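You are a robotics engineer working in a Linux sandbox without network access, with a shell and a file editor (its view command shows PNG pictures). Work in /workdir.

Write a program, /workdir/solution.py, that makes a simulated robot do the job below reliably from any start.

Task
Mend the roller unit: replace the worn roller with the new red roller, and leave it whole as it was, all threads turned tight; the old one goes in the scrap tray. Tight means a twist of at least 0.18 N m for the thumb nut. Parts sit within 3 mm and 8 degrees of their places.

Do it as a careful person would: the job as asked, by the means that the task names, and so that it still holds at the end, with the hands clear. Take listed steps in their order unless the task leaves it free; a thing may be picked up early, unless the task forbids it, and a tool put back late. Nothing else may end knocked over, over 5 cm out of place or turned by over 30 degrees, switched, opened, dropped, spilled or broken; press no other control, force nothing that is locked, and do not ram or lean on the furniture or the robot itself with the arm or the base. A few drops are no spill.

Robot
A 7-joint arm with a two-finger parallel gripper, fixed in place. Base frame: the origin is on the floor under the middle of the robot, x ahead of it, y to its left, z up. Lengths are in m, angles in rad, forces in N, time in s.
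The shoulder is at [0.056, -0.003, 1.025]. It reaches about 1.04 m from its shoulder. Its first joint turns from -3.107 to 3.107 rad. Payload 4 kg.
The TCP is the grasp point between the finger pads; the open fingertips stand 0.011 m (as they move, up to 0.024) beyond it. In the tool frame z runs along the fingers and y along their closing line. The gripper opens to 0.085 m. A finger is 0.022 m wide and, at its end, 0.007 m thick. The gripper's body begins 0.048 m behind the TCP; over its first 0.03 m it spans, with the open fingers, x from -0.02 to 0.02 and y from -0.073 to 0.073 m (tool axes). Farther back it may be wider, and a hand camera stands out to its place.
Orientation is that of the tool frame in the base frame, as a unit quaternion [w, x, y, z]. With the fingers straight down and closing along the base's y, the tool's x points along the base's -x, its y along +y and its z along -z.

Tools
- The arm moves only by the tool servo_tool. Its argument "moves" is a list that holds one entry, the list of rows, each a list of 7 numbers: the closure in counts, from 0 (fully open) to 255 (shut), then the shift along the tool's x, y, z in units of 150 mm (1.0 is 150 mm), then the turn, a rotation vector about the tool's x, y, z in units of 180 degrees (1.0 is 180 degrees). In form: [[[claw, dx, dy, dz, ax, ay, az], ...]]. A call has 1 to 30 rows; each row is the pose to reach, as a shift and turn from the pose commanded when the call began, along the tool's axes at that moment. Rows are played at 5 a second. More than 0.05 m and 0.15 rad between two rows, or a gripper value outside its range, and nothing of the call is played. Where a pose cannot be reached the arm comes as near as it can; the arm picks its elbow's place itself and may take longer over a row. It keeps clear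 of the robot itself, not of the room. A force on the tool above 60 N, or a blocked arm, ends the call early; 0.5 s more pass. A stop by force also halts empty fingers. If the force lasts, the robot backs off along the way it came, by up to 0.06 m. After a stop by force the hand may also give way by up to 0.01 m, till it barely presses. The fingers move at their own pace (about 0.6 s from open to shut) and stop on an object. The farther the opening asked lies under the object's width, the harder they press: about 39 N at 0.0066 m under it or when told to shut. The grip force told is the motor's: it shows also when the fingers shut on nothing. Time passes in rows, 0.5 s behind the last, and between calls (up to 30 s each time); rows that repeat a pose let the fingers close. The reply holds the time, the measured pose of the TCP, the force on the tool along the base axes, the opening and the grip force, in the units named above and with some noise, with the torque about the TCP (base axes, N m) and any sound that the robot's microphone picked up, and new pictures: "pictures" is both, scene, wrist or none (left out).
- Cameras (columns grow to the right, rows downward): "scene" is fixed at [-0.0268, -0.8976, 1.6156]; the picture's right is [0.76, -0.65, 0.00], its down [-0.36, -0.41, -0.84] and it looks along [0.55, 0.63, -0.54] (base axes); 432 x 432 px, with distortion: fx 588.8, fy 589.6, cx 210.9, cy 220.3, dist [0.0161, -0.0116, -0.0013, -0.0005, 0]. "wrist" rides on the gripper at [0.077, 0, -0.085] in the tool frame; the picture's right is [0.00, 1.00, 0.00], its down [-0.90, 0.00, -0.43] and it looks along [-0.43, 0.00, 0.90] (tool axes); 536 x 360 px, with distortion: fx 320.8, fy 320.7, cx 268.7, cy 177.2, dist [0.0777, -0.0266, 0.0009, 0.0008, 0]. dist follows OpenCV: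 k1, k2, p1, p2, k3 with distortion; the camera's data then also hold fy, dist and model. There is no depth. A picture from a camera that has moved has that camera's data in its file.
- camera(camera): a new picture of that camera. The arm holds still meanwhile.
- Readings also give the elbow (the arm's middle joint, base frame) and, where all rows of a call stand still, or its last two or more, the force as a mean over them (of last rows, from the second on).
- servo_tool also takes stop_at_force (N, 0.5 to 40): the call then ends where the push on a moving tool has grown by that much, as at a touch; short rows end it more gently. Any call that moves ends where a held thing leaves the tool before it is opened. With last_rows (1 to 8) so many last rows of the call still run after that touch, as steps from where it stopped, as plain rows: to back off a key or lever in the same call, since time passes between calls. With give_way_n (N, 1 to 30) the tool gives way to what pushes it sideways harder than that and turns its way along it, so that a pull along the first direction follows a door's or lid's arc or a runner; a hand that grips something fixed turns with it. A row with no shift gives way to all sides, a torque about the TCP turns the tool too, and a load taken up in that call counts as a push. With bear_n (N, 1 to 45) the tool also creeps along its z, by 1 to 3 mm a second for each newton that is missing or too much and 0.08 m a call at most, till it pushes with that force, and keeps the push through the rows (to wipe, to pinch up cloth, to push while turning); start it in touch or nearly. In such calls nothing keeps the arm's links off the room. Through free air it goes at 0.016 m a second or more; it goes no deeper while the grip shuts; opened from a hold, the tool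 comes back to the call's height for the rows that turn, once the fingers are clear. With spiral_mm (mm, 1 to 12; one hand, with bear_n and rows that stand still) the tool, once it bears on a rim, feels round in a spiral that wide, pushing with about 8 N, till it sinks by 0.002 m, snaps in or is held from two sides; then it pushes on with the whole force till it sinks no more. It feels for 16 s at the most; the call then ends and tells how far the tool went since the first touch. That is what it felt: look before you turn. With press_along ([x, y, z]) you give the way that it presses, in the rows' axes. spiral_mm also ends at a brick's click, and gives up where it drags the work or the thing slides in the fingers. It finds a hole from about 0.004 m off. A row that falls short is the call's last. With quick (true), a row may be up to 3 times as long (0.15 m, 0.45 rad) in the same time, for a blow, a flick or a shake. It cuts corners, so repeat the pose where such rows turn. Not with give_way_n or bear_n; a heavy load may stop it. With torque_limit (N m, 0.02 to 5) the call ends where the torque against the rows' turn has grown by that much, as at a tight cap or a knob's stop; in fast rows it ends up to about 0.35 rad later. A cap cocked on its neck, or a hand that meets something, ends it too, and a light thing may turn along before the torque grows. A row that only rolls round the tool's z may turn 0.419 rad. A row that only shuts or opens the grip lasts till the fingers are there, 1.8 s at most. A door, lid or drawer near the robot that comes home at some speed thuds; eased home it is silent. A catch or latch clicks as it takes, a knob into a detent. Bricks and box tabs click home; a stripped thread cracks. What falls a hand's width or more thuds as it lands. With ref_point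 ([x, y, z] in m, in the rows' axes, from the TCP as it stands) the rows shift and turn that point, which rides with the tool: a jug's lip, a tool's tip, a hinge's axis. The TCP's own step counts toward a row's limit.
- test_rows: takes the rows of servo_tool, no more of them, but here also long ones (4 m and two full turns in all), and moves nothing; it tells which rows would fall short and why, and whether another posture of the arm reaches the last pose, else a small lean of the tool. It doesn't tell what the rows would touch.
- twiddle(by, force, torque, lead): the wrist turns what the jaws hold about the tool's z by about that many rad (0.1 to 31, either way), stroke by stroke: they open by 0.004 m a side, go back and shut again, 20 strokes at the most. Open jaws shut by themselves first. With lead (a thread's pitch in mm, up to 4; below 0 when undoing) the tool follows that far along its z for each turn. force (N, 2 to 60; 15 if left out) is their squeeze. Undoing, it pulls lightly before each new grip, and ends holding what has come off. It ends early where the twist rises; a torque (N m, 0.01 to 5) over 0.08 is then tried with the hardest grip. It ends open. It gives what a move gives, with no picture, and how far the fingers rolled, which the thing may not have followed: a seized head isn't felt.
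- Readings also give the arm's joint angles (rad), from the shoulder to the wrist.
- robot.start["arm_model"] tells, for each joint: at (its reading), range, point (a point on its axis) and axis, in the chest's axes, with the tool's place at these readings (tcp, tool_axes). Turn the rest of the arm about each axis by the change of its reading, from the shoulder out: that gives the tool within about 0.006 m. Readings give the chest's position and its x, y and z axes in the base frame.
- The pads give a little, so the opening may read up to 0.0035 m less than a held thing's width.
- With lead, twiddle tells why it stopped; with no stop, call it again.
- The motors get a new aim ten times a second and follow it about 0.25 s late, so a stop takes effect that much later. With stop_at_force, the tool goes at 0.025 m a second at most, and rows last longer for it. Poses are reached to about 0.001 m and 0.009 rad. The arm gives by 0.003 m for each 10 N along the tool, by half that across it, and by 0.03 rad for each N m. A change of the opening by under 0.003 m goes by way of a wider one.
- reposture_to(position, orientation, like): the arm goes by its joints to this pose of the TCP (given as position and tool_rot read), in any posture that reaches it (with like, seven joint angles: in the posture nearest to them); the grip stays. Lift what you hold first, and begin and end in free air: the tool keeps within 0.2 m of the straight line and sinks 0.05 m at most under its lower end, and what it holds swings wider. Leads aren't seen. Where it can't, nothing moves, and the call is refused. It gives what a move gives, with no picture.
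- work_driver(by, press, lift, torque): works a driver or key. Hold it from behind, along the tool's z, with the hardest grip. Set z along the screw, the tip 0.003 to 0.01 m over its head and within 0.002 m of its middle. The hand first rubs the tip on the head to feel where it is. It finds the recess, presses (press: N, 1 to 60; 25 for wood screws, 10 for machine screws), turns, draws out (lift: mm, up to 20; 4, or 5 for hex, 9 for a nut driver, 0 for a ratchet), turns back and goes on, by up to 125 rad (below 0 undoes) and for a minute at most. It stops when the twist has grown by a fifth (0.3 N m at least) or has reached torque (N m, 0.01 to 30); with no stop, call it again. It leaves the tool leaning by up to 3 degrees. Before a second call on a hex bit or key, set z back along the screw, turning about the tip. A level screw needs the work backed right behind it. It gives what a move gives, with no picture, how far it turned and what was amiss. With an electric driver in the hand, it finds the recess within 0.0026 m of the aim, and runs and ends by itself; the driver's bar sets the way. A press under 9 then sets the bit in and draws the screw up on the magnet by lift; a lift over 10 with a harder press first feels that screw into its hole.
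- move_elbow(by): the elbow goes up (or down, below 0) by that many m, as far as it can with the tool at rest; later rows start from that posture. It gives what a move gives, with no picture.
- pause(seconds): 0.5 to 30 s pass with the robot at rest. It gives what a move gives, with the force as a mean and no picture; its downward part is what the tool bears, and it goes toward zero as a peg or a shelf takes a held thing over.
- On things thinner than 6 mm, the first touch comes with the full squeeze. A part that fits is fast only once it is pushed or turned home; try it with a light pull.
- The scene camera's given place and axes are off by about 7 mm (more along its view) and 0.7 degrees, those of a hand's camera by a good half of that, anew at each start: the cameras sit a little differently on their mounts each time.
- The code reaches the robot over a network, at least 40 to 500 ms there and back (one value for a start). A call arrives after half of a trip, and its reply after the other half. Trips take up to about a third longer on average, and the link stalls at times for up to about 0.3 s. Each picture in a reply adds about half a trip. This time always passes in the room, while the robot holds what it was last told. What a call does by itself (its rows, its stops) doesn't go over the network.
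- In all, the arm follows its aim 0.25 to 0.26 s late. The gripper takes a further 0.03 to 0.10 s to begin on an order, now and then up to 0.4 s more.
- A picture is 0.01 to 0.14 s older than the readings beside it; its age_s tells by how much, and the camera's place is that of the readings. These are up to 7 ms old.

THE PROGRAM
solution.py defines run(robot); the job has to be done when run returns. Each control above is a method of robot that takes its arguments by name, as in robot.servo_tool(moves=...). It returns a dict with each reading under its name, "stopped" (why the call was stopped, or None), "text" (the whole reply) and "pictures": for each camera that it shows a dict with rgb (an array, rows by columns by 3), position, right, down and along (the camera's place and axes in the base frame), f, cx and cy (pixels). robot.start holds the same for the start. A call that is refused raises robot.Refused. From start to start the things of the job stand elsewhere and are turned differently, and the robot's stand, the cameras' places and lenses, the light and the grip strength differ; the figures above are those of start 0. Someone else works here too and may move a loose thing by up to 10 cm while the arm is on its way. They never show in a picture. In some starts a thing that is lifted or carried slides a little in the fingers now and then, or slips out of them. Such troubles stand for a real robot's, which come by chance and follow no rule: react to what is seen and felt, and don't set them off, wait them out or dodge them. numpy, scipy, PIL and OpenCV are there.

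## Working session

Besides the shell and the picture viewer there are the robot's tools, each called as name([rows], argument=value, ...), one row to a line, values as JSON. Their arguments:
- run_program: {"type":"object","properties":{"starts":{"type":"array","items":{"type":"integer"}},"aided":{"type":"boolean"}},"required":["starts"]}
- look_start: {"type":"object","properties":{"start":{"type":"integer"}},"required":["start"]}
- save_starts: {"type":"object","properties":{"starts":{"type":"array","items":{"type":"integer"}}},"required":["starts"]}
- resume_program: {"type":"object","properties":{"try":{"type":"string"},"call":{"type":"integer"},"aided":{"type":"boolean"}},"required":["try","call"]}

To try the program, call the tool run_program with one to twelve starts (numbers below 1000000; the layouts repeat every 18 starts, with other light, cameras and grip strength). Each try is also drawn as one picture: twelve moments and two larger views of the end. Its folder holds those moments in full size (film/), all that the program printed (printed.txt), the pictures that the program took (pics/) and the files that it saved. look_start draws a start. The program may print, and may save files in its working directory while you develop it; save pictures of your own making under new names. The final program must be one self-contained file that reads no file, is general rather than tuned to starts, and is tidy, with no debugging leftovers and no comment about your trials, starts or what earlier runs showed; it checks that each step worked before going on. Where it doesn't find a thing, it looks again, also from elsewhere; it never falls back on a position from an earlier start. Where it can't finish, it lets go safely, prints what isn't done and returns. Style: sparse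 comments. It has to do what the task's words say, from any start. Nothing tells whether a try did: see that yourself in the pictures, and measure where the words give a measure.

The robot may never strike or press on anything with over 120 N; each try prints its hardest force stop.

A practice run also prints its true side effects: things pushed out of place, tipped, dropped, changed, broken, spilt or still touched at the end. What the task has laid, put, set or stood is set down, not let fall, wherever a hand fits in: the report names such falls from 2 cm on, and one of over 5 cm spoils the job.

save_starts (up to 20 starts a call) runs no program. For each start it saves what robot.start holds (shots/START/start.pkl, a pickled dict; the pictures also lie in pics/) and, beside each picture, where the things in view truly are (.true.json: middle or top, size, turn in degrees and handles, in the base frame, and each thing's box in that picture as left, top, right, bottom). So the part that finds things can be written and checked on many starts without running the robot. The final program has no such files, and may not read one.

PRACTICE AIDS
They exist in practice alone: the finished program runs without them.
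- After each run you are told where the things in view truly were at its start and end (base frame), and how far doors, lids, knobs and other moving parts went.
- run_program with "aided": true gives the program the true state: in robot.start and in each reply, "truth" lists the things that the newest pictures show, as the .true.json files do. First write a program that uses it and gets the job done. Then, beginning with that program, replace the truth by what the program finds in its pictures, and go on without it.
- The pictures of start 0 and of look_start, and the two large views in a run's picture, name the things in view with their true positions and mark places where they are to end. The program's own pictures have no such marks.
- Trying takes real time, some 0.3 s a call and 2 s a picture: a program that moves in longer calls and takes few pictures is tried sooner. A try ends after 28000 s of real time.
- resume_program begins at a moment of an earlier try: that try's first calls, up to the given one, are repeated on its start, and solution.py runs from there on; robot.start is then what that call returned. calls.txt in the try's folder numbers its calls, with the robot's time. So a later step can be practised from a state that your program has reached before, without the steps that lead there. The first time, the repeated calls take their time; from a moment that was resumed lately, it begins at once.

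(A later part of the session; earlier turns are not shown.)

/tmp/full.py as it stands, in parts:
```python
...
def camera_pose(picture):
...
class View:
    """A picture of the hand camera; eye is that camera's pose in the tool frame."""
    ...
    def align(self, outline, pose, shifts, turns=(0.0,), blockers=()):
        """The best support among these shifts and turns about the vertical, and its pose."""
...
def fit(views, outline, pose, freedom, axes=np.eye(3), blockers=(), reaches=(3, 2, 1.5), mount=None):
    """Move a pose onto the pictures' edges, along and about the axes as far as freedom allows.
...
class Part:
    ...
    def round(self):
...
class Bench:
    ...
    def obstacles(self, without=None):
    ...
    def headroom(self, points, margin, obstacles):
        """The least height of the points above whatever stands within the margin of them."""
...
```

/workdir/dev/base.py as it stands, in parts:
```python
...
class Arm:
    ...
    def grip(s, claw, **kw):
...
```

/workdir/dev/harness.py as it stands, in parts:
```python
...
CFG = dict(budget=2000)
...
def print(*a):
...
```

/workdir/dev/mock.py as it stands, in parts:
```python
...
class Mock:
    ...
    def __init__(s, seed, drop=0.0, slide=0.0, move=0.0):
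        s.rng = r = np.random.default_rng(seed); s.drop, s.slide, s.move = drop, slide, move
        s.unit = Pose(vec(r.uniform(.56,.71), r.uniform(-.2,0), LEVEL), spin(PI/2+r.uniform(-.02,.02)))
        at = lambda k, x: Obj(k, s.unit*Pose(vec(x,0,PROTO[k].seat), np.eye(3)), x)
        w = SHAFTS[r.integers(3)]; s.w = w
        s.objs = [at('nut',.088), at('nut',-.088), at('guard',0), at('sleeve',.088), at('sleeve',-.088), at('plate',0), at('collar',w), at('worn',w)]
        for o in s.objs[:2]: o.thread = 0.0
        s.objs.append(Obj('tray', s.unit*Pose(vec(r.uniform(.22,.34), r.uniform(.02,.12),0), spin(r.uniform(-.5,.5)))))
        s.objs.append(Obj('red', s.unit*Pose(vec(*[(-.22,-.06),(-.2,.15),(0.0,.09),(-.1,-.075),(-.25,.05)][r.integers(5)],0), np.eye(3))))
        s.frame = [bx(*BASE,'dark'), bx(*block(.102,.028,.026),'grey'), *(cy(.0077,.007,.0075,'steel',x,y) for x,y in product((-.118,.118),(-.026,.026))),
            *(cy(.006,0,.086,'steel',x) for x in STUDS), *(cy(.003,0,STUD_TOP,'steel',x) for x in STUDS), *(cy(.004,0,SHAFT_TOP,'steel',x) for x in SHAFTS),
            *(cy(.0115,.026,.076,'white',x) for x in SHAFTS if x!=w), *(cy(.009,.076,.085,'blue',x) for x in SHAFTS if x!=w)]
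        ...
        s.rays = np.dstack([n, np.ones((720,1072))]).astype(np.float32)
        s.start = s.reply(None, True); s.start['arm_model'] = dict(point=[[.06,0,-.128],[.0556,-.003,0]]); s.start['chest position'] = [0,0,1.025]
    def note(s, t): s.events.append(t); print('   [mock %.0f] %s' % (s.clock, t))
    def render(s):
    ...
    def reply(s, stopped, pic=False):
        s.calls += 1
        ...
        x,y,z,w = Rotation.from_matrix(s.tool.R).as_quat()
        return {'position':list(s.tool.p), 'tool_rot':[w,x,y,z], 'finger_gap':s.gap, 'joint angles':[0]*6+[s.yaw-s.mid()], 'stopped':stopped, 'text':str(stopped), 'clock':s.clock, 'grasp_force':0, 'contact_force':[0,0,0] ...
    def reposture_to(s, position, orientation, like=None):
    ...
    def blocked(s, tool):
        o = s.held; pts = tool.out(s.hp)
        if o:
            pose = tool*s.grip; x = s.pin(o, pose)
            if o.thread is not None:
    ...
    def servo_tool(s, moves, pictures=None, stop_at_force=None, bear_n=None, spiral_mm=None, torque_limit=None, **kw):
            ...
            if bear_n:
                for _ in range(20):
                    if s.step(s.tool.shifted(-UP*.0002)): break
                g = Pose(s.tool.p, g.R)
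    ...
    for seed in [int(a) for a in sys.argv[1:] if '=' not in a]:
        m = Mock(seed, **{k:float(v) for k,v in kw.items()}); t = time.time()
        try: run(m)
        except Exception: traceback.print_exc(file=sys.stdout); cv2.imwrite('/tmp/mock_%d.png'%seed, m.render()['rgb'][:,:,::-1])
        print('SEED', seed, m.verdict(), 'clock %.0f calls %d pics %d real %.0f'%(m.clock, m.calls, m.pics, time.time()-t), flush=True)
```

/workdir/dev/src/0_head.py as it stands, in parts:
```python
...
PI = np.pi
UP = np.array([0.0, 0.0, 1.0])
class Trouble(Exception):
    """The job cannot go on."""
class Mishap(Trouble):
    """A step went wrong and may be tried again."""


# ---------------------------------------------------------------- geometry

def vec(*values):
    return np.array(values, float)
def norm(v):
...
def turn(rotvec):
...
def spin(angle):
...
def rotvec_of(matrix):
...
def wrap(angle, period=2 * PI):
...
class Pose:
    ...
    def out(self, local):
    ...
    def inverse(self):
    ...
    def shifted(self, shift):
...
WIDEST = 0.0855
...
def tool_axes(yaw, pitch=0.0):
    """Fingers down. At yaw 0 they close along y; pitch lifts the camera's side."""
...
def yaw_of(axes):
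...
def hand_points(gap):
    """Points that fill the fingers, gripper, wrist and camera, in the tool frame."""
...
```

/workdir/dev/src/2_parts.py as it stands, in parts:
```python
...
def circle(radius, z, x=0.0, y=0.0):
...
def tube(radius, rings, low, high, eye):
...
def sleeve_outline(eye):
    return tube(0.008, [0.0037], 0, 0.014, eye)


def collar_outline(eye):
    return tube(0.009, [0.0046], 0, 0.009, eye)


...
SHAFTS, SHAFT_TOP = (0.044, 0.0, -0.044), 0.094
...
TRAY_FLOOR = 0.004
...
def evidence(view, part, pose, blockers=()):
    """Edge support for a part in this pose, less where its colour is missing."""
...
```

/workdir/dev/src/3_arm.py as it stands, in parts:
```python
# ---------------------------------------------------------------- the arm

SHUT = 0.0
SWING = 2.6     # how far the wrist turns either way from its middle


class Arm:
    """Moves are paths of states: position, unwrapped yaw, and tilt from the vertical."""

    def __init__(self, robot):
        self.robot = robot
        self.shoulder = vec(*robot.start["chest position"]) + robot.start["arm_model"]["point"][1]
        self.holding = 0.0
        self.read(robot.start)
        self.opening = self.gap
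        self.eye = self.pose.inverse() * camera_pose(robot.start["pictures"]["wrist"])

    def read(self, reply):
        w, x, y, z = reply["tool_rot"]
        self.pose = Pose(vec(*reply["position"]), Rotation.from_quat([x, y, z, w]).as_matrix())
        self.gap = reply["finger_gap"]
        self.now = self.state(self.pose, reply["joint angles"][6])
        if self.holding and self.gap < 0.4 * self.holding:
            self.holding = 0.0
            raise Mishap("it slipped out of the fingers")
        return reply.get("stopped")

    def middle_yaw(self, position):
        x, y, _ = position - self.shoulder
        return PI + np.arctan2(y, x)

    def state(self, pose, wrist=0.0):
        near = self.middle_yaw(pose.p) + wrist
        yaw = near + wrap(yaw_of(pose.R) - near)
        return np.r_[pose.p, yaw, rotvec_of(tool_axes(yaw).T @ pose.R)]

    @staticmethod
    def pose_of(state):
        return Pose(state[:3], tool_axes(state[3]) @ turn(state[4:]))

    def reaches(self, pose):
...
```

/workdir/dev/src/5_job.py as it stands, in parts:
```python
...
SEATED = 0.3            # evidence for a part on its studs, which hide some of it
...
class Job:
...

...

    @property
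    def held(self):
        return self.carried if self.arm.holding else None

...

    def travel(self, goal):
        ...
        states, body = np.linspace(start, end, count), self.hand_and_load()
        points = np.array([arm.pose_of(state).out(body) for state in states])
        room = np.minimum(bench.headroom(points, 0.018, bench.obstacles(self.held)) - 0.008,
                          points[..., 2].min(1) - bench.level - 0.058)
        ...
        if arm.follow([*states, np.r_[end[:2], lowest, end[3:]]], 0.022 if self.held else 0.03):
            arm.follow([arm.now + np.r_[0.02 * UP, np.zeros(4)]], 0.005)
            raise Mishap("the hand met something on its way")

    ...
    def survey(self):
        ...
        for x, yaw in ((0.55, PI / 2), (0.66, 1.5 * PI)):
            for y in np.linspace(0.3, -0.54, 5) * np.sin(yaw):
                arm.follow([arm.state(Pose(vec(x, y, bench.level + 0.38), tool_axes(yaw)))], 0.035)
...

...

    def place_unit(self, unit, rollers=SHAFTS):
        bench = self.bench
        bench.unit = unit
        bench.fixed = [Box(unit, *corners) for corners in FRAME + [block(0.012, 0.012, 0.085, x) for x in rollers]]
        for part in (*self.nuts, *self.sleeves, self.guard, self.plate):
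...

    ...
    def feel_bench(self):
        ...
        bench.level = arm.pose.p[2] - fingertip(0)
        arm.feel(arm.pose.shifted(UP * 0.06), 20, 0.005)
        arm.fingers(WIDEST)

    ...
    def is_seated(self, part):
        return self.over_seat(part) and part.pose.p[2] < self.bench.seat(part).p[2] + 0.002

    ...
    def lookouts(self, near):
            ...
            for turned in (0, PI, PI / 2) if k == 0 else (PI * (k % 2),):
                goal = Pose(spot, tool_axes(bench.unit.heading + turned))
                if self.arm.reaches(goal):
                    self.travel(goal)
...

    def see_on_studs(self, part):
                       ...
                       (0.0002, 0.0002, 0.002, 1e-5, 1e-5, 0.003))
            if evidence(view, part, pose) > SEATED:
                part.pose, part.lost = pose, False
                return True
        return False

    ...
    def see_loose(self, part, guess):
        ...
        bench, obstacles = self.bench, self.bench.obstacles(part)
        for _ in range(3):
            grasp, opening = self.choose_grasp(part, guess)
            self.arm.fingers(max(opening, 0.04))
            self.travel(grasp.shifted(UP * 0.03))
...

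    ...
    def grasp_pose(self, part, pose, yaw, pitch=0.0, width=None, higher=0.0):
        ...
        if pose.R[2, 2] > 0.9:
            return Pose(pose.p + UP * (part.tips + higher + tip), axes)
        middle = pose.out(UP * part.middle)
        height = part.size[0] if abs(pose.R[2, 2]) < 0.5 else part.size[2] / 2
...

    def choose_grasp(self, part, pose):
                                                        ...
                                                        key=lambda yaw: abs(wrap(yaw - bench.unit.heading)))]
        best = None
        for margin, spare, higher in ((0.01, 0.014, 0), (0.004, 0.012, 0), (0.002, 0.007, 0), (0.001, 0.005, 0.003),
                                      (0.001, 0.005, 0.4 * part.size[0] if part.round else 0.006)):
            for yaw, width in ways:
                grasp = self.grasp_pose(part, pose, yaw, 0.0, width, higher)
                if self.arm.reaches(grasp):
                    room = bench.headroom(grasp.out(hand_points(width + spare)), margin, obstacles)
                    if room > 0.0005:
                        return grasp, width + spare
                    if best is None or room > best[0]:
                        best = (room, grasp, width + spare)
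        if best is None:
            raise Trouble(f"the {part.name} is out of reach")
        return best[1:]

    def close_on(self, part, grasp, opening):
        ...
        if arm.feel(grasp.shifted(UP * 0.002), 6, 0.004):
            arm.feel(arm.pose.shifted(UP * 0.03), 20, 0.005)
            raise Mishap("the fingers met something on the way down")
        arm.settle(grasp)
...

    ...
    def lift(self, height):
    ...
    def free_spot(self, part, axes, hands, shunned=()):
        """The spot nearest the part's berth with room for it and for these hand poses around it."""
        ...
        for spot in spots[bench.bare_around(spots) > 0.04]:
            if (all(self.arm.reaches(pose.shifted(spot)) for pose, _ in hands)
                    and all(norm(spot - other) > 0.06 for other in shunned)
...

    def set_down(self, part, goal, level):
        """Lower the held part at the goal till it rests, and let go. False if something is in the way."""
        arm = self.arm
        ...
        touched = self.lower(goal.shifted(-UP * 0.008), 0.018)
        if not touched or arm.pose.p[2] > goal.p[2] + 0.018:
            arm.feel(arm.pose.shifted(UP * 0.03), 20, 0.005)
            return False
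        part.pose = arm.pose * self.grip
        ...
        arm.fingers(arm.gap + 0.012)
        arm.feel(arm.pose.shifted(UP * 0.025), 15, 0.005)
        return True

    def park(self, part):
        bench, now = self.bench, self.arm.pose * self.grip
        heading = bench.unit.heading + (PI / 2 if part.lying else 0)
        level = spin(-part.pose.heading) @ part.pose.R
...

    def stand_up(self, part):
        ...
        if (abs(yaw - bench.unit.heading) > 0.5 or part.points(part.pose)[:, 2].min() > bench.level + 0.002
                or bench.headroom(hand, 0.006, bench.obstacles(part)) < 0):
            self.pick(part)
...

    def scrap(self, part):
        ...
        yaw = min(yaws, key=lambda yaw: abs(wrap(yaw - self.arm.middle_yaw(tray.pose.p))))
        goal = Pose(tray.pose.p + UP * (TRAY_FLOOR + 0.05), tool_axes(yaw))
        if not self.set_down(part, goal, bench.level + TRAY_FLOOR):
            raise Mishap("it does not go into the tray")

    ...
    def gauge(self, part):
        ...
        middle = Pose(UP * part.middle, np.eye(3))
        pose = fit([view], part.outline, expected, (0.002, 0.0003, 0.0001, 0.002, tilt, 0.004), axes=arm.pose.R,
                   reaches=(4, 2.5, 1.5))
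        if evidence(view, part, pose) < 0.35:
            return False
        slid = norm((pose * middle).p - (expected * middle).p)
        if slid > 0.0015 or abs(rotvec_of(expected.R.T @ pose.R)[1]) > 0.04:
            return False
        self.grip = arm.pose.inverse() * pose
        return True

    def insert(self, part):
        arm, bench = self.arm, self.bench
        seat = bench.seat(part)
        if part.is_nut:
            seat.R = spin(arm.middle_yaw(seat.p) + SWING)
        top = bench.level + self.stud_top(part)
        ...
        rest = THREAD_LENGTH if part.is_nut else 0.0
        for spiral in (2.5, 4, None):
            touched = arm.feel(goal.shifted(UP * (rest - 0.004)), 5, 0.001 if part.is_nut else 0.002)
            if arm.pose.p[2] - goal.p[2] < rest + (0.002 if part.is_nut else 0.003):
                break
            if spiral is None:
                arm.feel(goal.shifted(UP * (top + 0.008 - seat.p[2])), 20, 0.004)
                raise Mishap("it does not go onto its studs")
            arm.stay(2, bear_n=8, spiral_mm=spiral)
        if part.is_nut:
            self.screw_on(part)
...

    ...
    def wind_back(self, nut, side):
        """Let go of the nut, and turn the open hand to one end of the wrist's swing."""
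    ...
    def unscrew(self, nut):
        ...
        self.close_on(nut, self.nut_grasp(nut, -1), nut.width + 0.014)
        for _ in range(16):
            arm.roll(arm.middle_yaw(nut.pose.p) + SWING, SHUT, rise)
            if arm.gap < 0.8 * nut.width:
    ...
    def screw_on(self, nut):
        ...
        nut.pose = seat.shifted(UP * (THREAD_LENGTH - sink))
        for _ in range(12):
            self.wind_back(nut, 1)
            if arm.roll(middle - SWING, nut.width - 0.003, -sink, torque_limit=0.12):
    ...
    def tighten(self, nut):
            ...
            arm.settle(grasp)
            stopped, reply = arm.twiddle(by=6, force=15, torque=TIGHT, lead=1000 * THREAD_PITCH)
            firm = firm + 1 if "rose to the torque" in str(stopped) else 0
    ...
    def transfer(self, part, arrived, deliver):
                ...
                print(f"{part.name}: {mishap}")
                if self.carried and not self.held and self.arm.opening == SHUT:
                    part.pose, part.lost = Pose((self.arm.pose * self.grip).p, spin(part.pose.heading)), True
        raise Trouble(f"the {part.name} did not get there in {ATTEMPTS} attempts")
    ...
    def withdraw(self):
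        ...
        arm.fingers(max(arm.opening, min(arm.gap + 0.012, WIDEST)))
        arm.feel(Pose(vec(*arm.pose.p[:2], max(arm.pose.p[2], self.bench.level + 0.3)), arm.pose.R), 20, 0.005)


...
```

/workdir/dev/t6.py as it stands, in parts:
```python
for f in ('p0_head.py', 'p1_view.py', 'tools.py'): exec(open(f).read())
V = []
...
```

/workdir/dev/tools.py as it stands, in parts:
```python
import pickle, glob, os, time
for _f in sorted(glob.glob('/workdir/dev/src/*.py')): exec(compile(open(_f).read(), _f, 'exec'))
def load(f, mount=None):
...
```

```bash
cd /workdir; grep -rh -i "left the\|leaves\|slipp" runs/00[2-6]*/{log,printed}.txt 2>/dev/null | cut -c1-300 | head -5; python3 - <<'E'
def sub(p, *pairs):
    s=open('/workdir/dev/src/'+p).read()
    for a,b in zip(pairs[::2],pairs[1::2]):
        assert s.count(a)==1,(p,a,s.count(a))
        s=s.replace(a,b)
    open('/workdir/dev/src/'+p,'w').write(s)
sub('0_head.py','''    """A step went wrong and may be tried again."""
''','''    """A step went wrong and may be tried again."""


class Slip(Mishap):
    """The held part has left the fingers."""
''')
sub('2_parts.py','''    return tube(0.008, [0.0037], 0, 0.014, eye)
''','''    bevel = circle(0.0068, 0.014)
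    facing = (bevel[:, :2] @ eye[:2] > 0) & (eye[2] > 0.05)
    return np.vstack([tube(0.008, [0.0033], 0.0012, 0.0133, eye), bevel[facing]])
''','tube(0.009, [0.0046], 0, 0.009, eye)','tube(0.009, [0.0047], 0.0012, 0.0083, eye)')
open('/workdir/dev/src/3_arm.py','w').write('''# ---------------------------------------------------------------- the arm

SHUT = 0.0
SWING = 1.9     # how far the wrist turns either way from its middle with the elbow at rest


class Arm:
    """Moves are paths of states: position, unwrapped yaw, and tilt from the vertical."""

    def __init__(self, robot):
        self.robot = robot
        model = robot.start["arm_model"]
        shoulder, elbow, wrist = np.array(model["point"])[1::2]
        self.shoulder = shoulder + robot.start["chest position"]
        self.reach = norm(elbow - shoulder) + norm(wrist - elbow) - 0.008
        self.hand_length = norm(wrist - model["tcp"])
        self.holding = 0.0
        self.read(robot.start)
        self.opening = self.gap
        self.eye = self.pose.inverse() * camera_pose(robot.start["pictures"]["wrist"])

    def read(self, reply):
        w, x, y, z = reply["tool_rot"]
        self.reply, self.gap = reply, reply["finger_gap"]
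        self.pose = self.aim = Pose(vec(*reply["position"]), Rotation.from_quat([x, y, z, w]).as_matrix())
        self.now = self.state(self.pose, reply["joint angles"][6])
        if self.holding and self.gap < 0.4 * self.holding:
            self.holding = 0.0
            raise Slip("it slipped out of the fingers")
        return reply.get("stopped")

    def middle_yaw(self, position):
        x, y, _ = position - self.shoulder
        return PI + np.arctan2(y, x)

    def state(self, pose, wrist=0.0):
        near = self.middle_yaw(pose.p) + wrist
        yaw = near + wrap(yaw_of(pose.R) - near)
        return np.r_[pose.p, yaw, rotvec_of(tool_axes(yaw).T @ pose.R)]

    @staticmethod
    def pose_of(state):
        return Pose(state[:3], tool_axes(state[3]) @ turn(state[4:]))

    def stretch(self, pose):
        return norm(pose.out(-UP * self.hand_length) - self.shoulder) / self.reach

    def reaches(self, pose):
        return (self.stretch(pose) <= 1 and norm((pose.p - self.shoulder)[:2]) > 0.24
                and abs(wrap(yaw_of(pose.R) - self.middle_yaw(pose.p))) < 2.6)

    def leaned(self, pose):
        """The pose, with the fingers pointing outwards as far as it takes to reach it."""
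        axis = spin(self.middle_yaw(pose.p))[:, 1]
        for angle in np.arange(0, 0.8, 0.01):
            lean = Pose(pose.p, turn(axis * angle) @ pose.R)
            if self.stretch(lean) <= 1:
                break
        return lean

    def play(self, steps, **options):
        """Steps are poses in the frame of the last aim."""
        claw = float(np.clip(255 * (1 - self.opening / WIDEST), 0, 255))
        rows = [[claw, *map(float, shift / 0.15), *map(float, angles / PI)] for shift, angles in steps]
        aim = self.aim * Pose(steps[-1][0], turn(steps[-1][1]))
        stopped = self.read(self.robot.servo_tool(moves=[rows], **options))
        # The arm misses each aim a little differently, so the aim is followed rather than read.
        miss = aim.inverse() * self.pose
        if not stopped and "bear_n" not in options and norm(miss.p) < 0.003 and norm(rotvec_of(miss.R)) < 0.02:
            trust = 0.4 * np.any(steps)
            self.aim = aim * Pose(trust * miss.p, turn(trust * rotvec_of(miss.R)))
        return stopped

    def stay(self, count=1, **options):
        return self.play([(np.zeros(3), np.zeros(3))] * count, **options)

    def follow(self, states, step=0.025, **options):
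        """Returns why the arm stopped early, if it did."""
        path = [self.pose]
        for a, b in zip([self.now, *states], states):
            count = np.ceil(max(1, norm(b[:3] - a[:3]) / step, norm(b[3:] - a[3:]) / 0.12))
            for state in np.linspace(a, b, int(count) + 1)[1:]:
                pose = self.leaned(self.pose_of(state))
                path += path[-1].way_to(pose, 0.125)
        for first in range(1, len(path), 24):
            poses = path[first:first + 24]
            steps = [self.aim.inverse() * pose for pose in poses]
            stopped = self.play([(s.p, rotvec_of(s.R)) for s in steps], **options)
            if stopped:
                return stopped
            if norm(self.pose.p - poses[-1].p) > 0.008 or norm(rotvec_of(self.pose.R.T @ poses[-1].R)) > 0.03:
                raise Mishap("the arm falls short")
        return None

    def feel(self, goal, force, step=0.002):
        """Move till the goal or a touch; True at a touch."""
        return bool(self.follow([self.state(goal, self.now[3] - self.middle_yaw(goal.p))], step, stop_at_force=force))

    def rise(self, height):
        self.feel(self.pose.shifted(UP * height), 20, 0.005)

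    def settle(self, goal):
        for _ in range(3):
            if norm(self.pose.p - goal.p) < 0.0008 and norm(rotvec_of(self.pose.R.T @ goal.R)) < 0.008:
                return
            if self.follow([self.state(goal)], 0.01):
                raise Mishap("the hand met something")

    def fingers(self, opening):
        self.holding = 0.0
        if opening != self.opening:
            self.opening = opening
            self.stay(2)

    def roll(self, yaw, opening, rise=0.0, **options):
        """Set the fingers, then turn them to this yaw about their own axis."""
        shares = np.linspace(0, 1, 2 + int(abs(yaw - self.now[3]) / 0.41))[int(opening == self.opening):]
        self.opening = opening
        return self.play([(-UP * rise * k, UP * (self.now[3] - yaw) * k) for k in shares], **options)

    def look(self):
        self.stay(pictures="wrist")
        return View(self.reply["pictures"]["wrist"], self.pose, self.gap, self.eye)

    def unfold(self, position):
        """Take up the working posture: elbow up, with the wrist free to turn either way."""
        x, y, z, w = Rotation.from_matrix(tool_axes(PI / 2)).as_quat()
        self.read(self.robot.reposture_to(position=list(position), orientation=[float(q) for q in (w, x, y, z)],
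                                          like=[0.0, 0.3, 0.0, 1.3, 0.0, 1.5, -1.57]))

    def twiddle(self, **options):
        stopped = self.read(self.robot.twiddle(**options))
        self.opening = self.gap
        return stopped


''')
sub('0_head.py','''    @property
    def heading(self):''','''    def way_to(self, other, step):
        """Poses up to the other one, at most this angle apart."""
        angles = rotvec_of(self.R.T @ other.R)
        shares = np.linspace(0, 1, 2 + int(norm(angles) / step))[1:]
        return [Pose(self.p + k * (other.p - self.p), self.R @ turn(k * angles)) for k in shares]

    @property
    def heading(self):''')
sub('5_job.py',
'''        points = np.array([arm.pose_of(state).out(body) for state in states])
''','''        points = np.array([arm.leaned(arm.pose_of(state)).out(body) for state in states])
''',
'''            arm.follow([arm.now + np.r_[0.02 * UP, np.zeros(4)]], 0.005)
''','''            arm.rise(0.02)
''',
'''np.linspace(0.3, -0.54, 5) * np.sin(yaw)''','''np.linspace(0.3, -0.42, 5) * np.sin(yaw)''',
'''    def place_unit(self, unit, rollers=SHAFTS):''','''    def place_unit(self, unit):''',
'''for x in rollers]]''','''for x in SHAFTS]]''',
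'''        arm.feel(arm.pose.shifted(UP * 0.06), 20, 0.005)
''','''        arm.rise(0.06)
''',
'''part.pose.p[2] < self.bench.seat(part).p[2] + 0.002''','''part.pose.p[2] < self.bench.seat(part).p[2] + 0.0015''',
'''            if evidence(view, part, pose) > SEATED:
                part.pose, part.lost = pose, False
''','''            if evidence(view, part, pose) > SEATED:
                # Play on the studs looks like a small change of height.
                part.pose, part.lost = pose if part.is_nut or pose.p[2] > seat.p[2] + 0.0035 else seat, False
''',
'''                goal = Pose(spot, tool_axes(bench.unit.heading + turned))
                if self.arm.reaches(goal):''','''                goal = self.arm.leaned(Pose(spot, tool_axes(bench.unit.heading + turned)))
                if self.arm.reaches(goal):''',
'''            return Pose(pose.p + UP * (part.tips + higher + tip), axes)
''','''            pads = pose.p + UP * (part.tips + higher + 0.011 * abs(np.sin(pitch)) + 0.006 * np.cos(pitch))
            return Pose(pads - axes[:, 2] * (tip - 0.006), axes)
''',
'''        best = None
        for margin, spare, higher in ((0.01, 0.014, 0), (0.004, 0.012, 0), (0.002, 0.007, 0), (0.001, 0.005, 0.003),
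                                      (0.001, 0.005, 0.4 * part.size[0] if part.round else 0.006)):
            for yaw, width in ways:
                grasp = self.grasp_pose(part, pose, yaw, 0.0, width, higher)
                if self.arm.reaches(grasp):
                    room = bench.headroom(grasp.out(hand_points(width + spare)), margin, obstacles)
                    if room > 0.0005:
                        return grasp, width + spare
                    if best is None or room > best[0]:
                        best = (room, grasp, width + spare)
        if best is None:
            raise Trouble(f"the {part.name} is out of reach")
        return best[1:]
''','''        reached = []
        for pitch in sorted(np.arange(-6, 9) / 10, key=abs):
            for way in list(ways):
                if self.arm.reaches(self.grasp_pose(part, pose, way[0], pitch, way[1]).shifted(UP * 0.06)):
                    ways.remove(way)
                    reached.append((pitch, *way))
        if not reached:
            raise Trouble(f"the {part.name} is out of reach")
        tried = []
        for margin, spare, higher in ((0.01, 0.014, 0), (0.004, 0.012, 0), (0.002, 0.007, 0), (0.001, 0.005, 0.003),
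                                      (0.001, 0.005, 0.4 * part.size[0] if part.round else 0.006)):
            for pitch, yaw, width in reached:
                grasp = self.grasp_pose(part, pose, yaw, pitch, width, higher)
                room = bench.headroom(grasp.out(hand_points(width + spare)), margin, obstacles)
                if room > 0.0005:
                    return grasp, width + spare
                tried.append((room, grasp, width + spare))
        return max(tried, key=lambda item: item[0])[1:]
''',
'''            arm.feel(arm.pose.shifted(UP * 0.03), 20, 0.005)
            raise Mishap("the fingers met''','''            arm.rise(0.03)
            raise Mishap("the fingers met''',
'''    def set_down(self, part, goal, level):
        """Lower the held part at the goal till it rests, and let go. False if something is in the way."""''','''    def set_down(self, part, goal, level, slack=0.018):
        """Lower the held part at the goal till it rests, and let go. False if something is in the way."""''',
'''        if not touched or arm.pose.p[2] > goal.p[2] + 0.018:
            arm.feel(arm.pose.shifted(UP * 0.03), 20, 0.005)
''','''        if not touched or arm.pose.p[2] > goal.p[2] + slack:
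            arm.rise(0.03)
''',
'''        arm.feel(arm.pose.shifted(UP * 0.025), 15, 0.005)
''','''        arm.rise(0.025)
''',
'''        bench, now = self.bench, self.arm.pose * self.grip
''','''        bench = self.bench
''',
'''        for _ in range(3):
            shunned.append(self.free_spot(part, axes, hands, shunned))
            if self.set_down(part, hands[0][0].shifted(shunned[-1]), bench.level):''','''        for slack in (0.012, 0.018, 0.04):
            shunned.append(self.free_spot(part, axes, hands, shunned))
            if self.set_down(part, hands[0][0].shifted(shunned[-1]), bench.level, slack):''',
'''                or bench.headroom(hand, 0.006, bench.obstacles(part)) < 0):''','''                or not all(self.arm.reaches(pose.shifted(UP * 0.06)) for pose in (grasp, upended))
                or bench.headroom(hand, 0.006, bench.obstacles(part)) < 0):''',
'''            if (all(self.arm.reaches(pose.shifted(spot)) for pose, _ in hands)''','''            if (all(self.arm.reaches(pose.shifted(spot + UP * 0.07)) for pose, _ in hands)''',
'''        goal = Pose(tray.pose.p + UP * (TRAY_FLOOR + 0.05), tool_axes(yaw))
''','''        goal = self.arm.leaned(Pose(tray.pose.p + UP * 0.12, tool_axes(yaw))).shifted(-UP * 0.06)
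''',
'''        pose = fit([view], part.outline, expected, (0.002, 0.0003, 0.0001, 0.002, tilt, 0.004), axes=arm.pose.R,
                   reaches=(4, 2.5, 1.5))
        if evidence(view, part, pose) < 0.35:
            return False
        slid = norm((pose * middle).p - (expected * middle).p)
        if slid > 0.0015 or abs(rotvec_of(expected.R.T @ pose.R)[1]) > 0.04:
            return False
''','''        pose = view.align(part.outline, expected, np.outer(np.linspace(-0.008, 0.008, 65), arm.pose.R[:, 0]))[1]
        pose = fit([view], part.outline, pose, (0.002, 0.0003, 0.0001, 0.002, tilt, 0.004), axes=arm.pose.R)
        slid = norm((pose * middle).p - (expected * middle).p)
        if evidence(view, part, pose) < SEATED or slid > 0.0015 or norm(rotvec_of(expected.R.T @ pose.R)) > 0.04:
            return False
''',
'''        seat = bench.seat(part)
        if part.is_nut:
            seat.R''','''        if self.grip.R[2, 2] > -0.998:
            # Gripped at a slant, at the edge of the arm's reach: take it anew nearer by.
            return self.park(part)
        seat = bench.seat(part)
        if part.is_nut:
            seat.R''',
'''        for spiral in (2.5, 4, None):
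            touched = arm.feel(goal.shifted(UP * (rest - 0.004)), 5, 0.001 if part.is_nut else 0.002)
            if arm.pose.p[2] - goal.p[2] < rest + (0.002 if part.is_nut else 0.003):
                break
            if spiral is None:
                arm.feel(goal.shifted(UP * (top + 0.008 - seat.p[2])), 20, 0.004)
                raise Mishap("it does not go onto its studs")
            arm.stay(2, bear_n=8, spiral_mm=spiral)
''','''        for force in (5, 8, 11, 14):
            if force > 5 and (arm.pose * self.grip).p[2] > top - 0.003:
                arm.stay(2, bear_n=8, spiral_mm=force / 3)
            arm.feel(goal.shifted(UP * (rest - 0.004)), force, 0.001 if part.is_nut else 0.002)
            if arm.pose.p[2] - goal.p[2] < rest + 0.002:
                break
        else:
            self.lift(top + 0.008 - (arm.pose * self.grip).p[2])
            raise Mishap("it does not go onto its studs")
''',
'''        for _ in range(16):
            arm.roll''','''        for _ in range(20):
            arm.roll''',
'''        for _ in range(12):
            self.wind_back(nut, 1)''','''        for _ in range(16):
            self.wind_back(nut, 1)''',
'''            stopped, reply = arm.twiddle''','''            stopped = arm.twiddle''',
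'''                if self.carried and not self.held and self.arm.opening == SHUT:
''','''                if isinstance(mishap, Slip):
''',
'''        arm.feel(Pose(vec(*arm.pose.p[:2], max(arm.pose.p[2], self.bench.level + 0.3)), arm.pose.R), 20, 0.005)
''','''        arm.rise(max(0.0, self.bench.level + 0.25 - arm.pose.p[2]))
''')
s=open('/workdir/dev/mock.py').read()
s=s.replace("dict(point=[[.06,0,-.128],[.0556,-.003,0]])","pickle.load(open('/workdir/shots/0/start.pkl','rb'))['arm_model']")
s=s.replace("        o = s.held; pts = tool.out(s.hp)\n","        o = s.held; pts = tool.out(s.hp)\n        if norm(tool.out(-UP*.31)-vec(.0556,-.003,1.025))>.735: return 'BAD out of reach'\n")
s=s.replace("(-.22,-.06),(-.2,.15)","(-.3,-.07),(-.2,.15)").replace("r.uniform(.22,.34), r.uniform(.02,.12)","r.uniform(.24,.36), r.uniform(-.08,.12)").replace("r.uniform(-.2,0)","r.uniform(-.15,0)").replace("r.uniform(.56,.71)","r.choice([.56,.66,.71,.71])")
open('/workdir/dev/mock.py','w').write(s)
E
cat > dev/mk.sh <<'E'
#!/bin/bash
# mk.sh "seedsA" "seedsB" options
cd /workdir; export OMP_NUM_THREADS=1; a=$1; b=$2; shift; shift
(timeout 560 python3 dev/mock.py $a "$@" | grep -v ^done > /tmp/m1.txt) & (timeout 560 python3 dev/mock.py $b "$@" | grep -v ^done > /tmp/m2.txt); wait; cat /tmp/m1.txt /tmp/m2.txt | cut -c1-170
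E
chmod +x dev/mk.sh; dev/mk.sh "1 3 5" "2 4 6"
```

```text
lifted t 738.4 p [0.5589, -0.0993, 0.7751] yaw 1.5652 tilt 0.0057 0.0170 F [-0.2, -0.1, 0.8] M [-0.03, -0.01, 0.04] gap 0.0 0.0 stop stopped in row 4: the held thing left the tool; the commanded pose is now the measured one
lifted t 362.2 p [0.7088, 0.0432, 0.8834] yaw 1.5764 tilt 0.0071 -0.0099 F [-1.0, -0.1, 0.5] M [-0.01, 0.01, 0.0] gap 0.0002 29.0 stop stopped in row 11: the held thing left the tool; the commanded pose is now the measured one
SEED 1 (np.True_, []) clock 948 calls 449 pics 54 real 106
SEED 3 (np.True_, []) clock 968 calls 461 pics 55 real 110
SEED 5 (np.True_, []) clock 960 calls 452 pics 55 real 112
SEED 2 (np.True_, []) clock 946 calls 449 pics 54 real 103
SEED 4 (np.True_, []) clock 970 calls 462 pics 55 real 116
SEED 6 (np.True_, []) clock 946 calls 448 pics 54 real 118
```

```bash
cd /workdir; python3 - <<'E'
p='/workdir/dev/src/3_arm.py'; s=open(p).read()
s=s.replace('''        if self.holding and self.gap < 0.4 * self.holding:
''','''        if self.holding and (self.gap < 0.4 * self.holding or "left the tool" in str(reply.get("stopped"))):
''')
open(p,'w').write(s)
E
dev/mk.sh "11 13" "12 14" drop=0.02 slide=0.01 move=0.03
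```

```text
   [mock 181] slid nut
   [mock 304] slipped nut
   [mock 304] landed nut at [-0.102  0.072  0.   ] R22 1.0
right thumb nut: it slipped out of the fingers
   [mock 392] slid sleeve
   [mock 408] moved guard
   [mock 423] slipped plate
   [mock 423] landed plate at [0.009 0.158 0.   ] R22 1.0
top plate: it slipped out of the fingers
   [mock 635] slipped sleeve
   [mock 635] landed sleeve at [0.14  0.132 0.   ] R22 1.0
left spacer sleeve: it slipped out of the fingers
   [mock 698] slipped guard
   [mock 698] landed guard at [0.023 0.07  0.   ] R22 1.0
finger guard: it slipped out of the fingers
finger guard: the fingers met something on the way down
finger guard: the fingers met something on the way down
finger guard: the fingers met something on the way down
finger guard: the fingers met something on the way down
finger guard: the fingers met something on the way down
finger guard: the fingers met something on the way down
finger guard: the fingers met something on the way down
finger guard: the fingers met something on the way down
Stopped: the finger guard did not get there in 9 attempts
Not done: fit the finger guard; fit the right thumb nut; fit the left thumb nut; tighten the left thumb nut; tighten the right thumb nut; check the finished unit
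SEED 11 (False, []) clock 812 calls 403 pics 62 real 161
   [mock 339] slipped guard
   [mock 339] landed guard at [-0.001  0.139  0.   ] R22 1.0
finger guard: it slipped out of the fingers
   [mock 362] slipped sleeve
   [mock 362] landed sleeve at [0.112 0.083 0.   ] R22 1.0
left spacer sleeve: it slipped out of the fingers
   [mock 399] slipped sleeve
   [mock 399] landed sleeve at [-0.2    0.061  0.008] R22 0.0
right spacer sleeve: it slipped out of the fingers
right spacer sleeve: the fingers did not close on it
right spacer sleeve: the fingers did not close on it
right spacer sleeve: the fingers did not close on it
right spacer sleeve: the fingers did not close on it
right spacer sleeve: the fingers did not close on it
right spacer sleeve: the fingers did not close on it
right spacer sleeve: the fingers did not close on it
right spacer sleeve: the fingers did not close on it
Stopped: the right spacer sleeve did not get there in 9 attempts
Not done: take off the right spacer sleeve; take off the top plate; tell which roller is worn; take off the thrust collar; put the worn roller in the scrap tray; fit the 
SEED 13 (False, []) clock 545 calls 264 pics 33 real 106
   [mock 589] slipped plate
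   [mock 589] landed plate at [0.004 0.101 0.   ] R22 1.0
top plate: it slipped out of the fingers
   [mock 720] slipped nut
   [mock 720] landed nut at [-0.112  0.119  0.017] R22 -1.0
right thumb nut: it slipped out of the fingers
   [mock 740] slipped nut
   [mock 740] landed nut at [-0.099  0.123  0.   ] R22 1.0
right thumb nut: it slipped out of the fingers
   [mock 761] slipped nut
   [mock 761] landed nut at [-0.093  0.059  0.   ] R22 1.0
right thumb nut: it slipped out of the fingers
Stopped: the right thumb nut is out of reach
Not done: fit the right thumb nut; fit the left thumb nut; tighten the left thumb nut; tighten the right thumb nut; check the finished unit
SEED 12 (False, []) clock 1009 calls 475 pics 97 real 335
   [mock 181] slid nut
   [mock 187] slipped nut
   [mock 187] landed nut at [0.124 0.193 0.013] R22 0.0
left thumb nut: it slipped out of the fingers
   [mock 219] slipped nut
   [mock 219] landed nut at [0.155 0.17  0.013] R22 0.0
left thumb nut: it slipped out of the fingers
   [mock 276] slipped nut
   [mock 276] landed nut at [0.163 0.172 0.017] R22 -1.0
left thumb nut: it slipped out of the fingers
   [mock 394] slipped nut
   [mock 394] landed nut at [-0.135  0.093  0.013] R22 0.0
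right thumb nut: it slipped out of the fingers
right thumb nut: the fingers did not close on it
right thumb nut: the fingers did not close on it
right thumb nut: the fingers did not close on it
right thumb nut: the fingers did not close on it
right thumb nut: the fingers did not close on it
right thumb nut: the fingers did not close on it
right thumb nut: the fingers did not close on it
right thumb nut: the fingers did not close on it
Stopped: the right thumb nut did not get there in 9 attempts
Not done: take off the right thumb nut; take off the finger guard; take off the left spacer sleeve; take off the right spacer sleeve; take off the top plate; tell which r
SEED 14 (False, []) clock 516 calls 251 pics 35 real 183
```

```bash
cd /workdir; python3 - <<'E'
s=open('/workdir/dev/mock.py').read()
s=s.replace("        m = Mock(seed,","        os.makedirs('/tmp/mock%d'%seed, exist_ok=True); os.chdir('/tmp/mock%d'%seed); os.system('rm -f *.pkl')\n        for f in sorted(glob.glob('/workdir/dev/src/[25]*.py')): exec(compile(open(f).read(), f, 'exec'))\n        exec(open('/workdir/dev/harness.py').read()); CFG['budget']=4000\n        m = Mock(seed,")
s=s.replace("print('SEED'","builtins.print('SEED'").replace("print('   [mock %.0f] %s' % (s.clock, t))","print('[mock]', t)")
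s=s.replace("'position':list(s.tool.p)","'truth':[dict(name=o.kind,centre=np.round(o.pose.p,4),yaw=round(o.pose.heading,2),tilt=round(o.pose.R[2,2],1)) for o in s.objs if o.station is None], 'position':np.round(s.tool.p,4).tolist()")
open('/workdir/dev/mock.py','w').write(s)
E
dev/mk.sh "13 14" "12" drop=0.02 slide=0.01 move=0.03 > /dev/null; grep -A28 -m1 "landed sleeve at .-0.2" /tmp/mock13/log.txt | cut -c1-250; echo; grep -A22 -m1 "landed nut at .-0.135" /tmp/mock14/log.txt | cut -c1-250;  echo; grep -A300 -m1 "landed nut at .-0.093" /tmp/mock12/log.txt | grep " ev \|look<" | cut -c1-150 | head -30
```

```text
## 398 [mock] landed sleeve at [-0.2    0.061  0.008] R22 0.0
186 399.4 travel<set_down<park<transfer 12  [0.6934, -0.1169, 0.8934] yaw 1.584 tilt 0.000 j7 -1.38 F [0, 0, 0] M [0, 0, 0] gap 0 0 STOP held thing left held thing left
## 399 right spacer sleeve: it slipped out of the fingers
187 400.6 fingers<see_on_studs<locate<transfer 2  [0.6934, -0.1169, 0.8934] yaw 1.584 tilt 0.000 j7 -1.38 F [0, 0, 0] M [0, 0, 0] gap 0.030000000000000002 0  None
188 402.2 travel<see_on_studs<locate<transfer 4  [0.7111, -0.1097, 0.8924] yaw 1.584 tilt 0.000 j7 -1.40 F [0, 0, 0] M [0, 0, 0] gap 0.030000000000000002 0  None
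189 403.2 look<see_on_studs<locate<transfer 1 {'pictures': 'wrist'} [0.7111, -0.1097, 0.8924] yaw 1.584 tilt 0.000 j7 -1.40 F [0, 0, 0] M [0, 0, 0] gap 0.030000000000000002 0  None
   PIC 022_see_on_studs nut [0.5233 0.117  0.74  ] y2.12 t1.0; nut [ 0.5268 -0.1647  0.74  ] y2.39 t1.0; guard [ 0.5709 -0.0245  0.74  ] y1.55 t1.0; sleeve [0.6259 0.0895 0.74  ] y0.0 t1.0; sleeve [ 0.6512 -0.2226  0.7479] y2.75 t0.0; tray [0.7712 0.
     ev see_on_studs right spacer sleeve 0.13 [ 0.7111 -0.1097  0.8458] h 1.584 up 1.00
190 408.8 travel<see_on_studs<locate<transfer 24  [0.7111, -0.1097, 0.8924] yaw -2.208 tilt 0.000 j7 1.10 F [0, 0, 0] M [0, 0, 0] gap 0.030000000000000002 0  None
191 411.0 travel<see_on_studs<locate<transfer 7  [0.7111, -0.1097, 0.8924] yaw -1.558 tilt 0.000 j7 1.75 F [0, 0, 0] M [0, 0, 0] gap 0.030000000000000002 0  None
192 412.0 look<see_on_studs<locate<transfer 1 {'pictures': 'wrist'} [0.7111, -0.1097, 0.8924] yaw -1.558 tilt 0.000 j7 1.75 F [0, 0, 0] M [0, 0, 0] gap 0.030000000000000002 0  None
   PIC 023_see_on_studs nut [0.5233 0.117  0.74  ] y2.12 t1.0; nut [ 0.5268 -0.1647  0.74  ] y2.39 t1.0; guard [ 0.5709 -0.0245  0.74  ] y1.55 t1.0; sleeve [0.6259 0.0895 0.74  ] y0.0 t1.0; sleeve [ 0.6512 -0.2226  0.7479] y2.75 t0.0; tray [0.7712 0.
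     ev see_on_studs right spacer sleeve 0.03 [ 0.7111 -0.1098  0.845 ] h 1.584 up 1.00
193 413.2 fingers<lookouts<locate<transfer 2  [0.7111, -0.1097, 0.8924] yaw -1.558 tilt 0.000 j7 1.75 F [0, 0, 0] M [0, 0, 0] gap 0.0855 0  None
194 418.8 travel<lookouts<locate<transfer 24  [0.6971, -0.1154, 0.9316] yaw 2.234 tilt 0.000 j7 -0.73 F [0, 0, 0] M [0, 0, 0] gap 0.0855 0  None
195 421.0 travel<lookouts<locate<transfer 7  [0.6934, -0.1169, 0.9397] yaw 1.584 tilt 0.000 j7 -1.38 F [0, 0, 0] M [0, 0, 0] gap 0.0855 0  None
196 422.0 look<lookouts<locate<transfer 1 {'pictures': 'wrist'} [0.6934, -0.1169, 0.9397] yaw 1.584 tilt 0.000 j7 -1.38 F [0, 0, 0] M [0, 0, 0] gap 0.0855 0  None
   PIC 024_lookouts nut [0.5233 0.117  0.74  ] y2.12 t1.0; nut [ 0.5268 -0.1647  0.74  ] y2.39 t1.0; guard [ 0.5709 -0.0245  0.74  ] y1.55 t1.0; sleeve [0.6259 0.0895 0.74  ] y0.0 t1.0; sleeve [ 0.6512 -0.2226  0.7479] y2.75 t0.0; tray [0.7712 0.2505
     ev sightings right spacer sleeve 0.74 [ 0.7355 -0.142   0.7467] h 0.126 up 1.00
     ev sightings right spacer sleeve 0.60 [ 0.8859 -0.1663  0.7477] h 0.049 up -0.00
     ev sightings right spacer sleeve 0.28 [ 0.673  -0.1093  0.7547] h 1.550 up -0.00
197 423.2 fingers<see_loose<locate<transfer 2  [0.6934, -0.1169, 0.9397] yaw 1.584 tilt 0.000 j7 -1.38 F [0, 0, 0] M [0, 0, 0] gap 0.04 0  None
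198 425.2 travel<see_loose<locate<transfer 6  [0.7355, -0.142, 0.8611] yaw 1.584 tilt 0.000 j7 -1.36 F [0, 0, 0] M [0, 0, 0] gap 0.04 0  None
199 426.2 look<see_loose<locate<transfer 1 {'pictures': 'wrist'} [0.7355, -0.142, 0.8611] yaw 1.584 tilt 0.000 j7 -1.36 F [0, 0, 0] M [0, 0, 0] gap 0.04 0  None
   PIC 025_see_loose nut [0.5233 0.117  0.74  ] y2.12 t1.0; nut [ 0.5268 -0.1647  0.74  ] y2.39 t1.0; guard [ 0.5709 -0.0245  0.74  ] y1.55 t1.0; sleeve [0.6259 0.0895 0.74  ] y0.0 t1.0; sleeve [ 0.6512 -0.2226  0.7479] y2.75 t0.0; tray [0.7712 0.250
     ev see_loose right spacer sleeve 0.63 [ 0.7373 -0.1455  0.7467] h 0.030 up 1.00
     ev sightings right spacer sleeve 0.65 [ 0.7373 -0.1454  0.7467] h -0.036 up 1.00
     ev sightings right spacer sleeve 0.44 [ 0.7359 -0.1535  0.7547] h 2.920 up 0.00
     ev sightings right spacer sleeve 0.39 [ 0.7371 -0.1391  0.7547] h 0.324 up 0.00
```

```bash
cd /workdir; grep "^##" /tmp/mock14/log.txt | cut -c1-120 | tail -n 12; grep "^##" /tmp/mock12/log.txt | cut -c1-120 | tail -n 8; grep -A22 -m1 "landed nut at .-0.13" /tmp/mock14/log.txt | cut -c1-200;  echo; grep -A300 -m1 "landed nut at .-0.09.  0.05" /tmp/mock12/log.txt | grep " ev \|look<" | cut -c1-150 | head -30
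```

```text
## 860 red roller: it slipped out of the fingers
## 880 [mock] slipped red
## 880 [mock] landed red at [-0.186  0.039  0.016] R22 0.0
## 881 red roller: it slipped out of the fingers
## 963 [mock] slipped red
## 963 [mock] landed red at [-0.123  0.093  0.016] R22 0.0
## 968 red roller: it slipped out of the fingers
## 1071 [mock] slipped red
## 1071 [mock] landed red at [0.016 0.264 0.016] R22 0.0
## 1072 red roller: it slipped out of the fingers
## 1072 Stopped: the red roller did not get there in 9 attempts
## 1072 Not done: fit the red roller; fit the thrust collar; fit the top plate; fit the right spacer sleeve; fit the lef
## 983 left thumb nut: the fingers met something on the way down
## 993 left thumb nut: the fingers met something on the way down
## 1004 left thumb nut: the fingers met something on the way down
## 1014 left thumb nut: the fingers met something on the way down
## 1025 left thumb nut: the fingers met something on the way down
## 1036 left thumb nut: the fingers met something on the way down
## 1036 Stopped: the left thumb nut did not get there in 9 attempts
## 1036 Not done: fit the left thumb nut; tighten the left thumb nut; tighten the right thumb nut; check the finished un
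```

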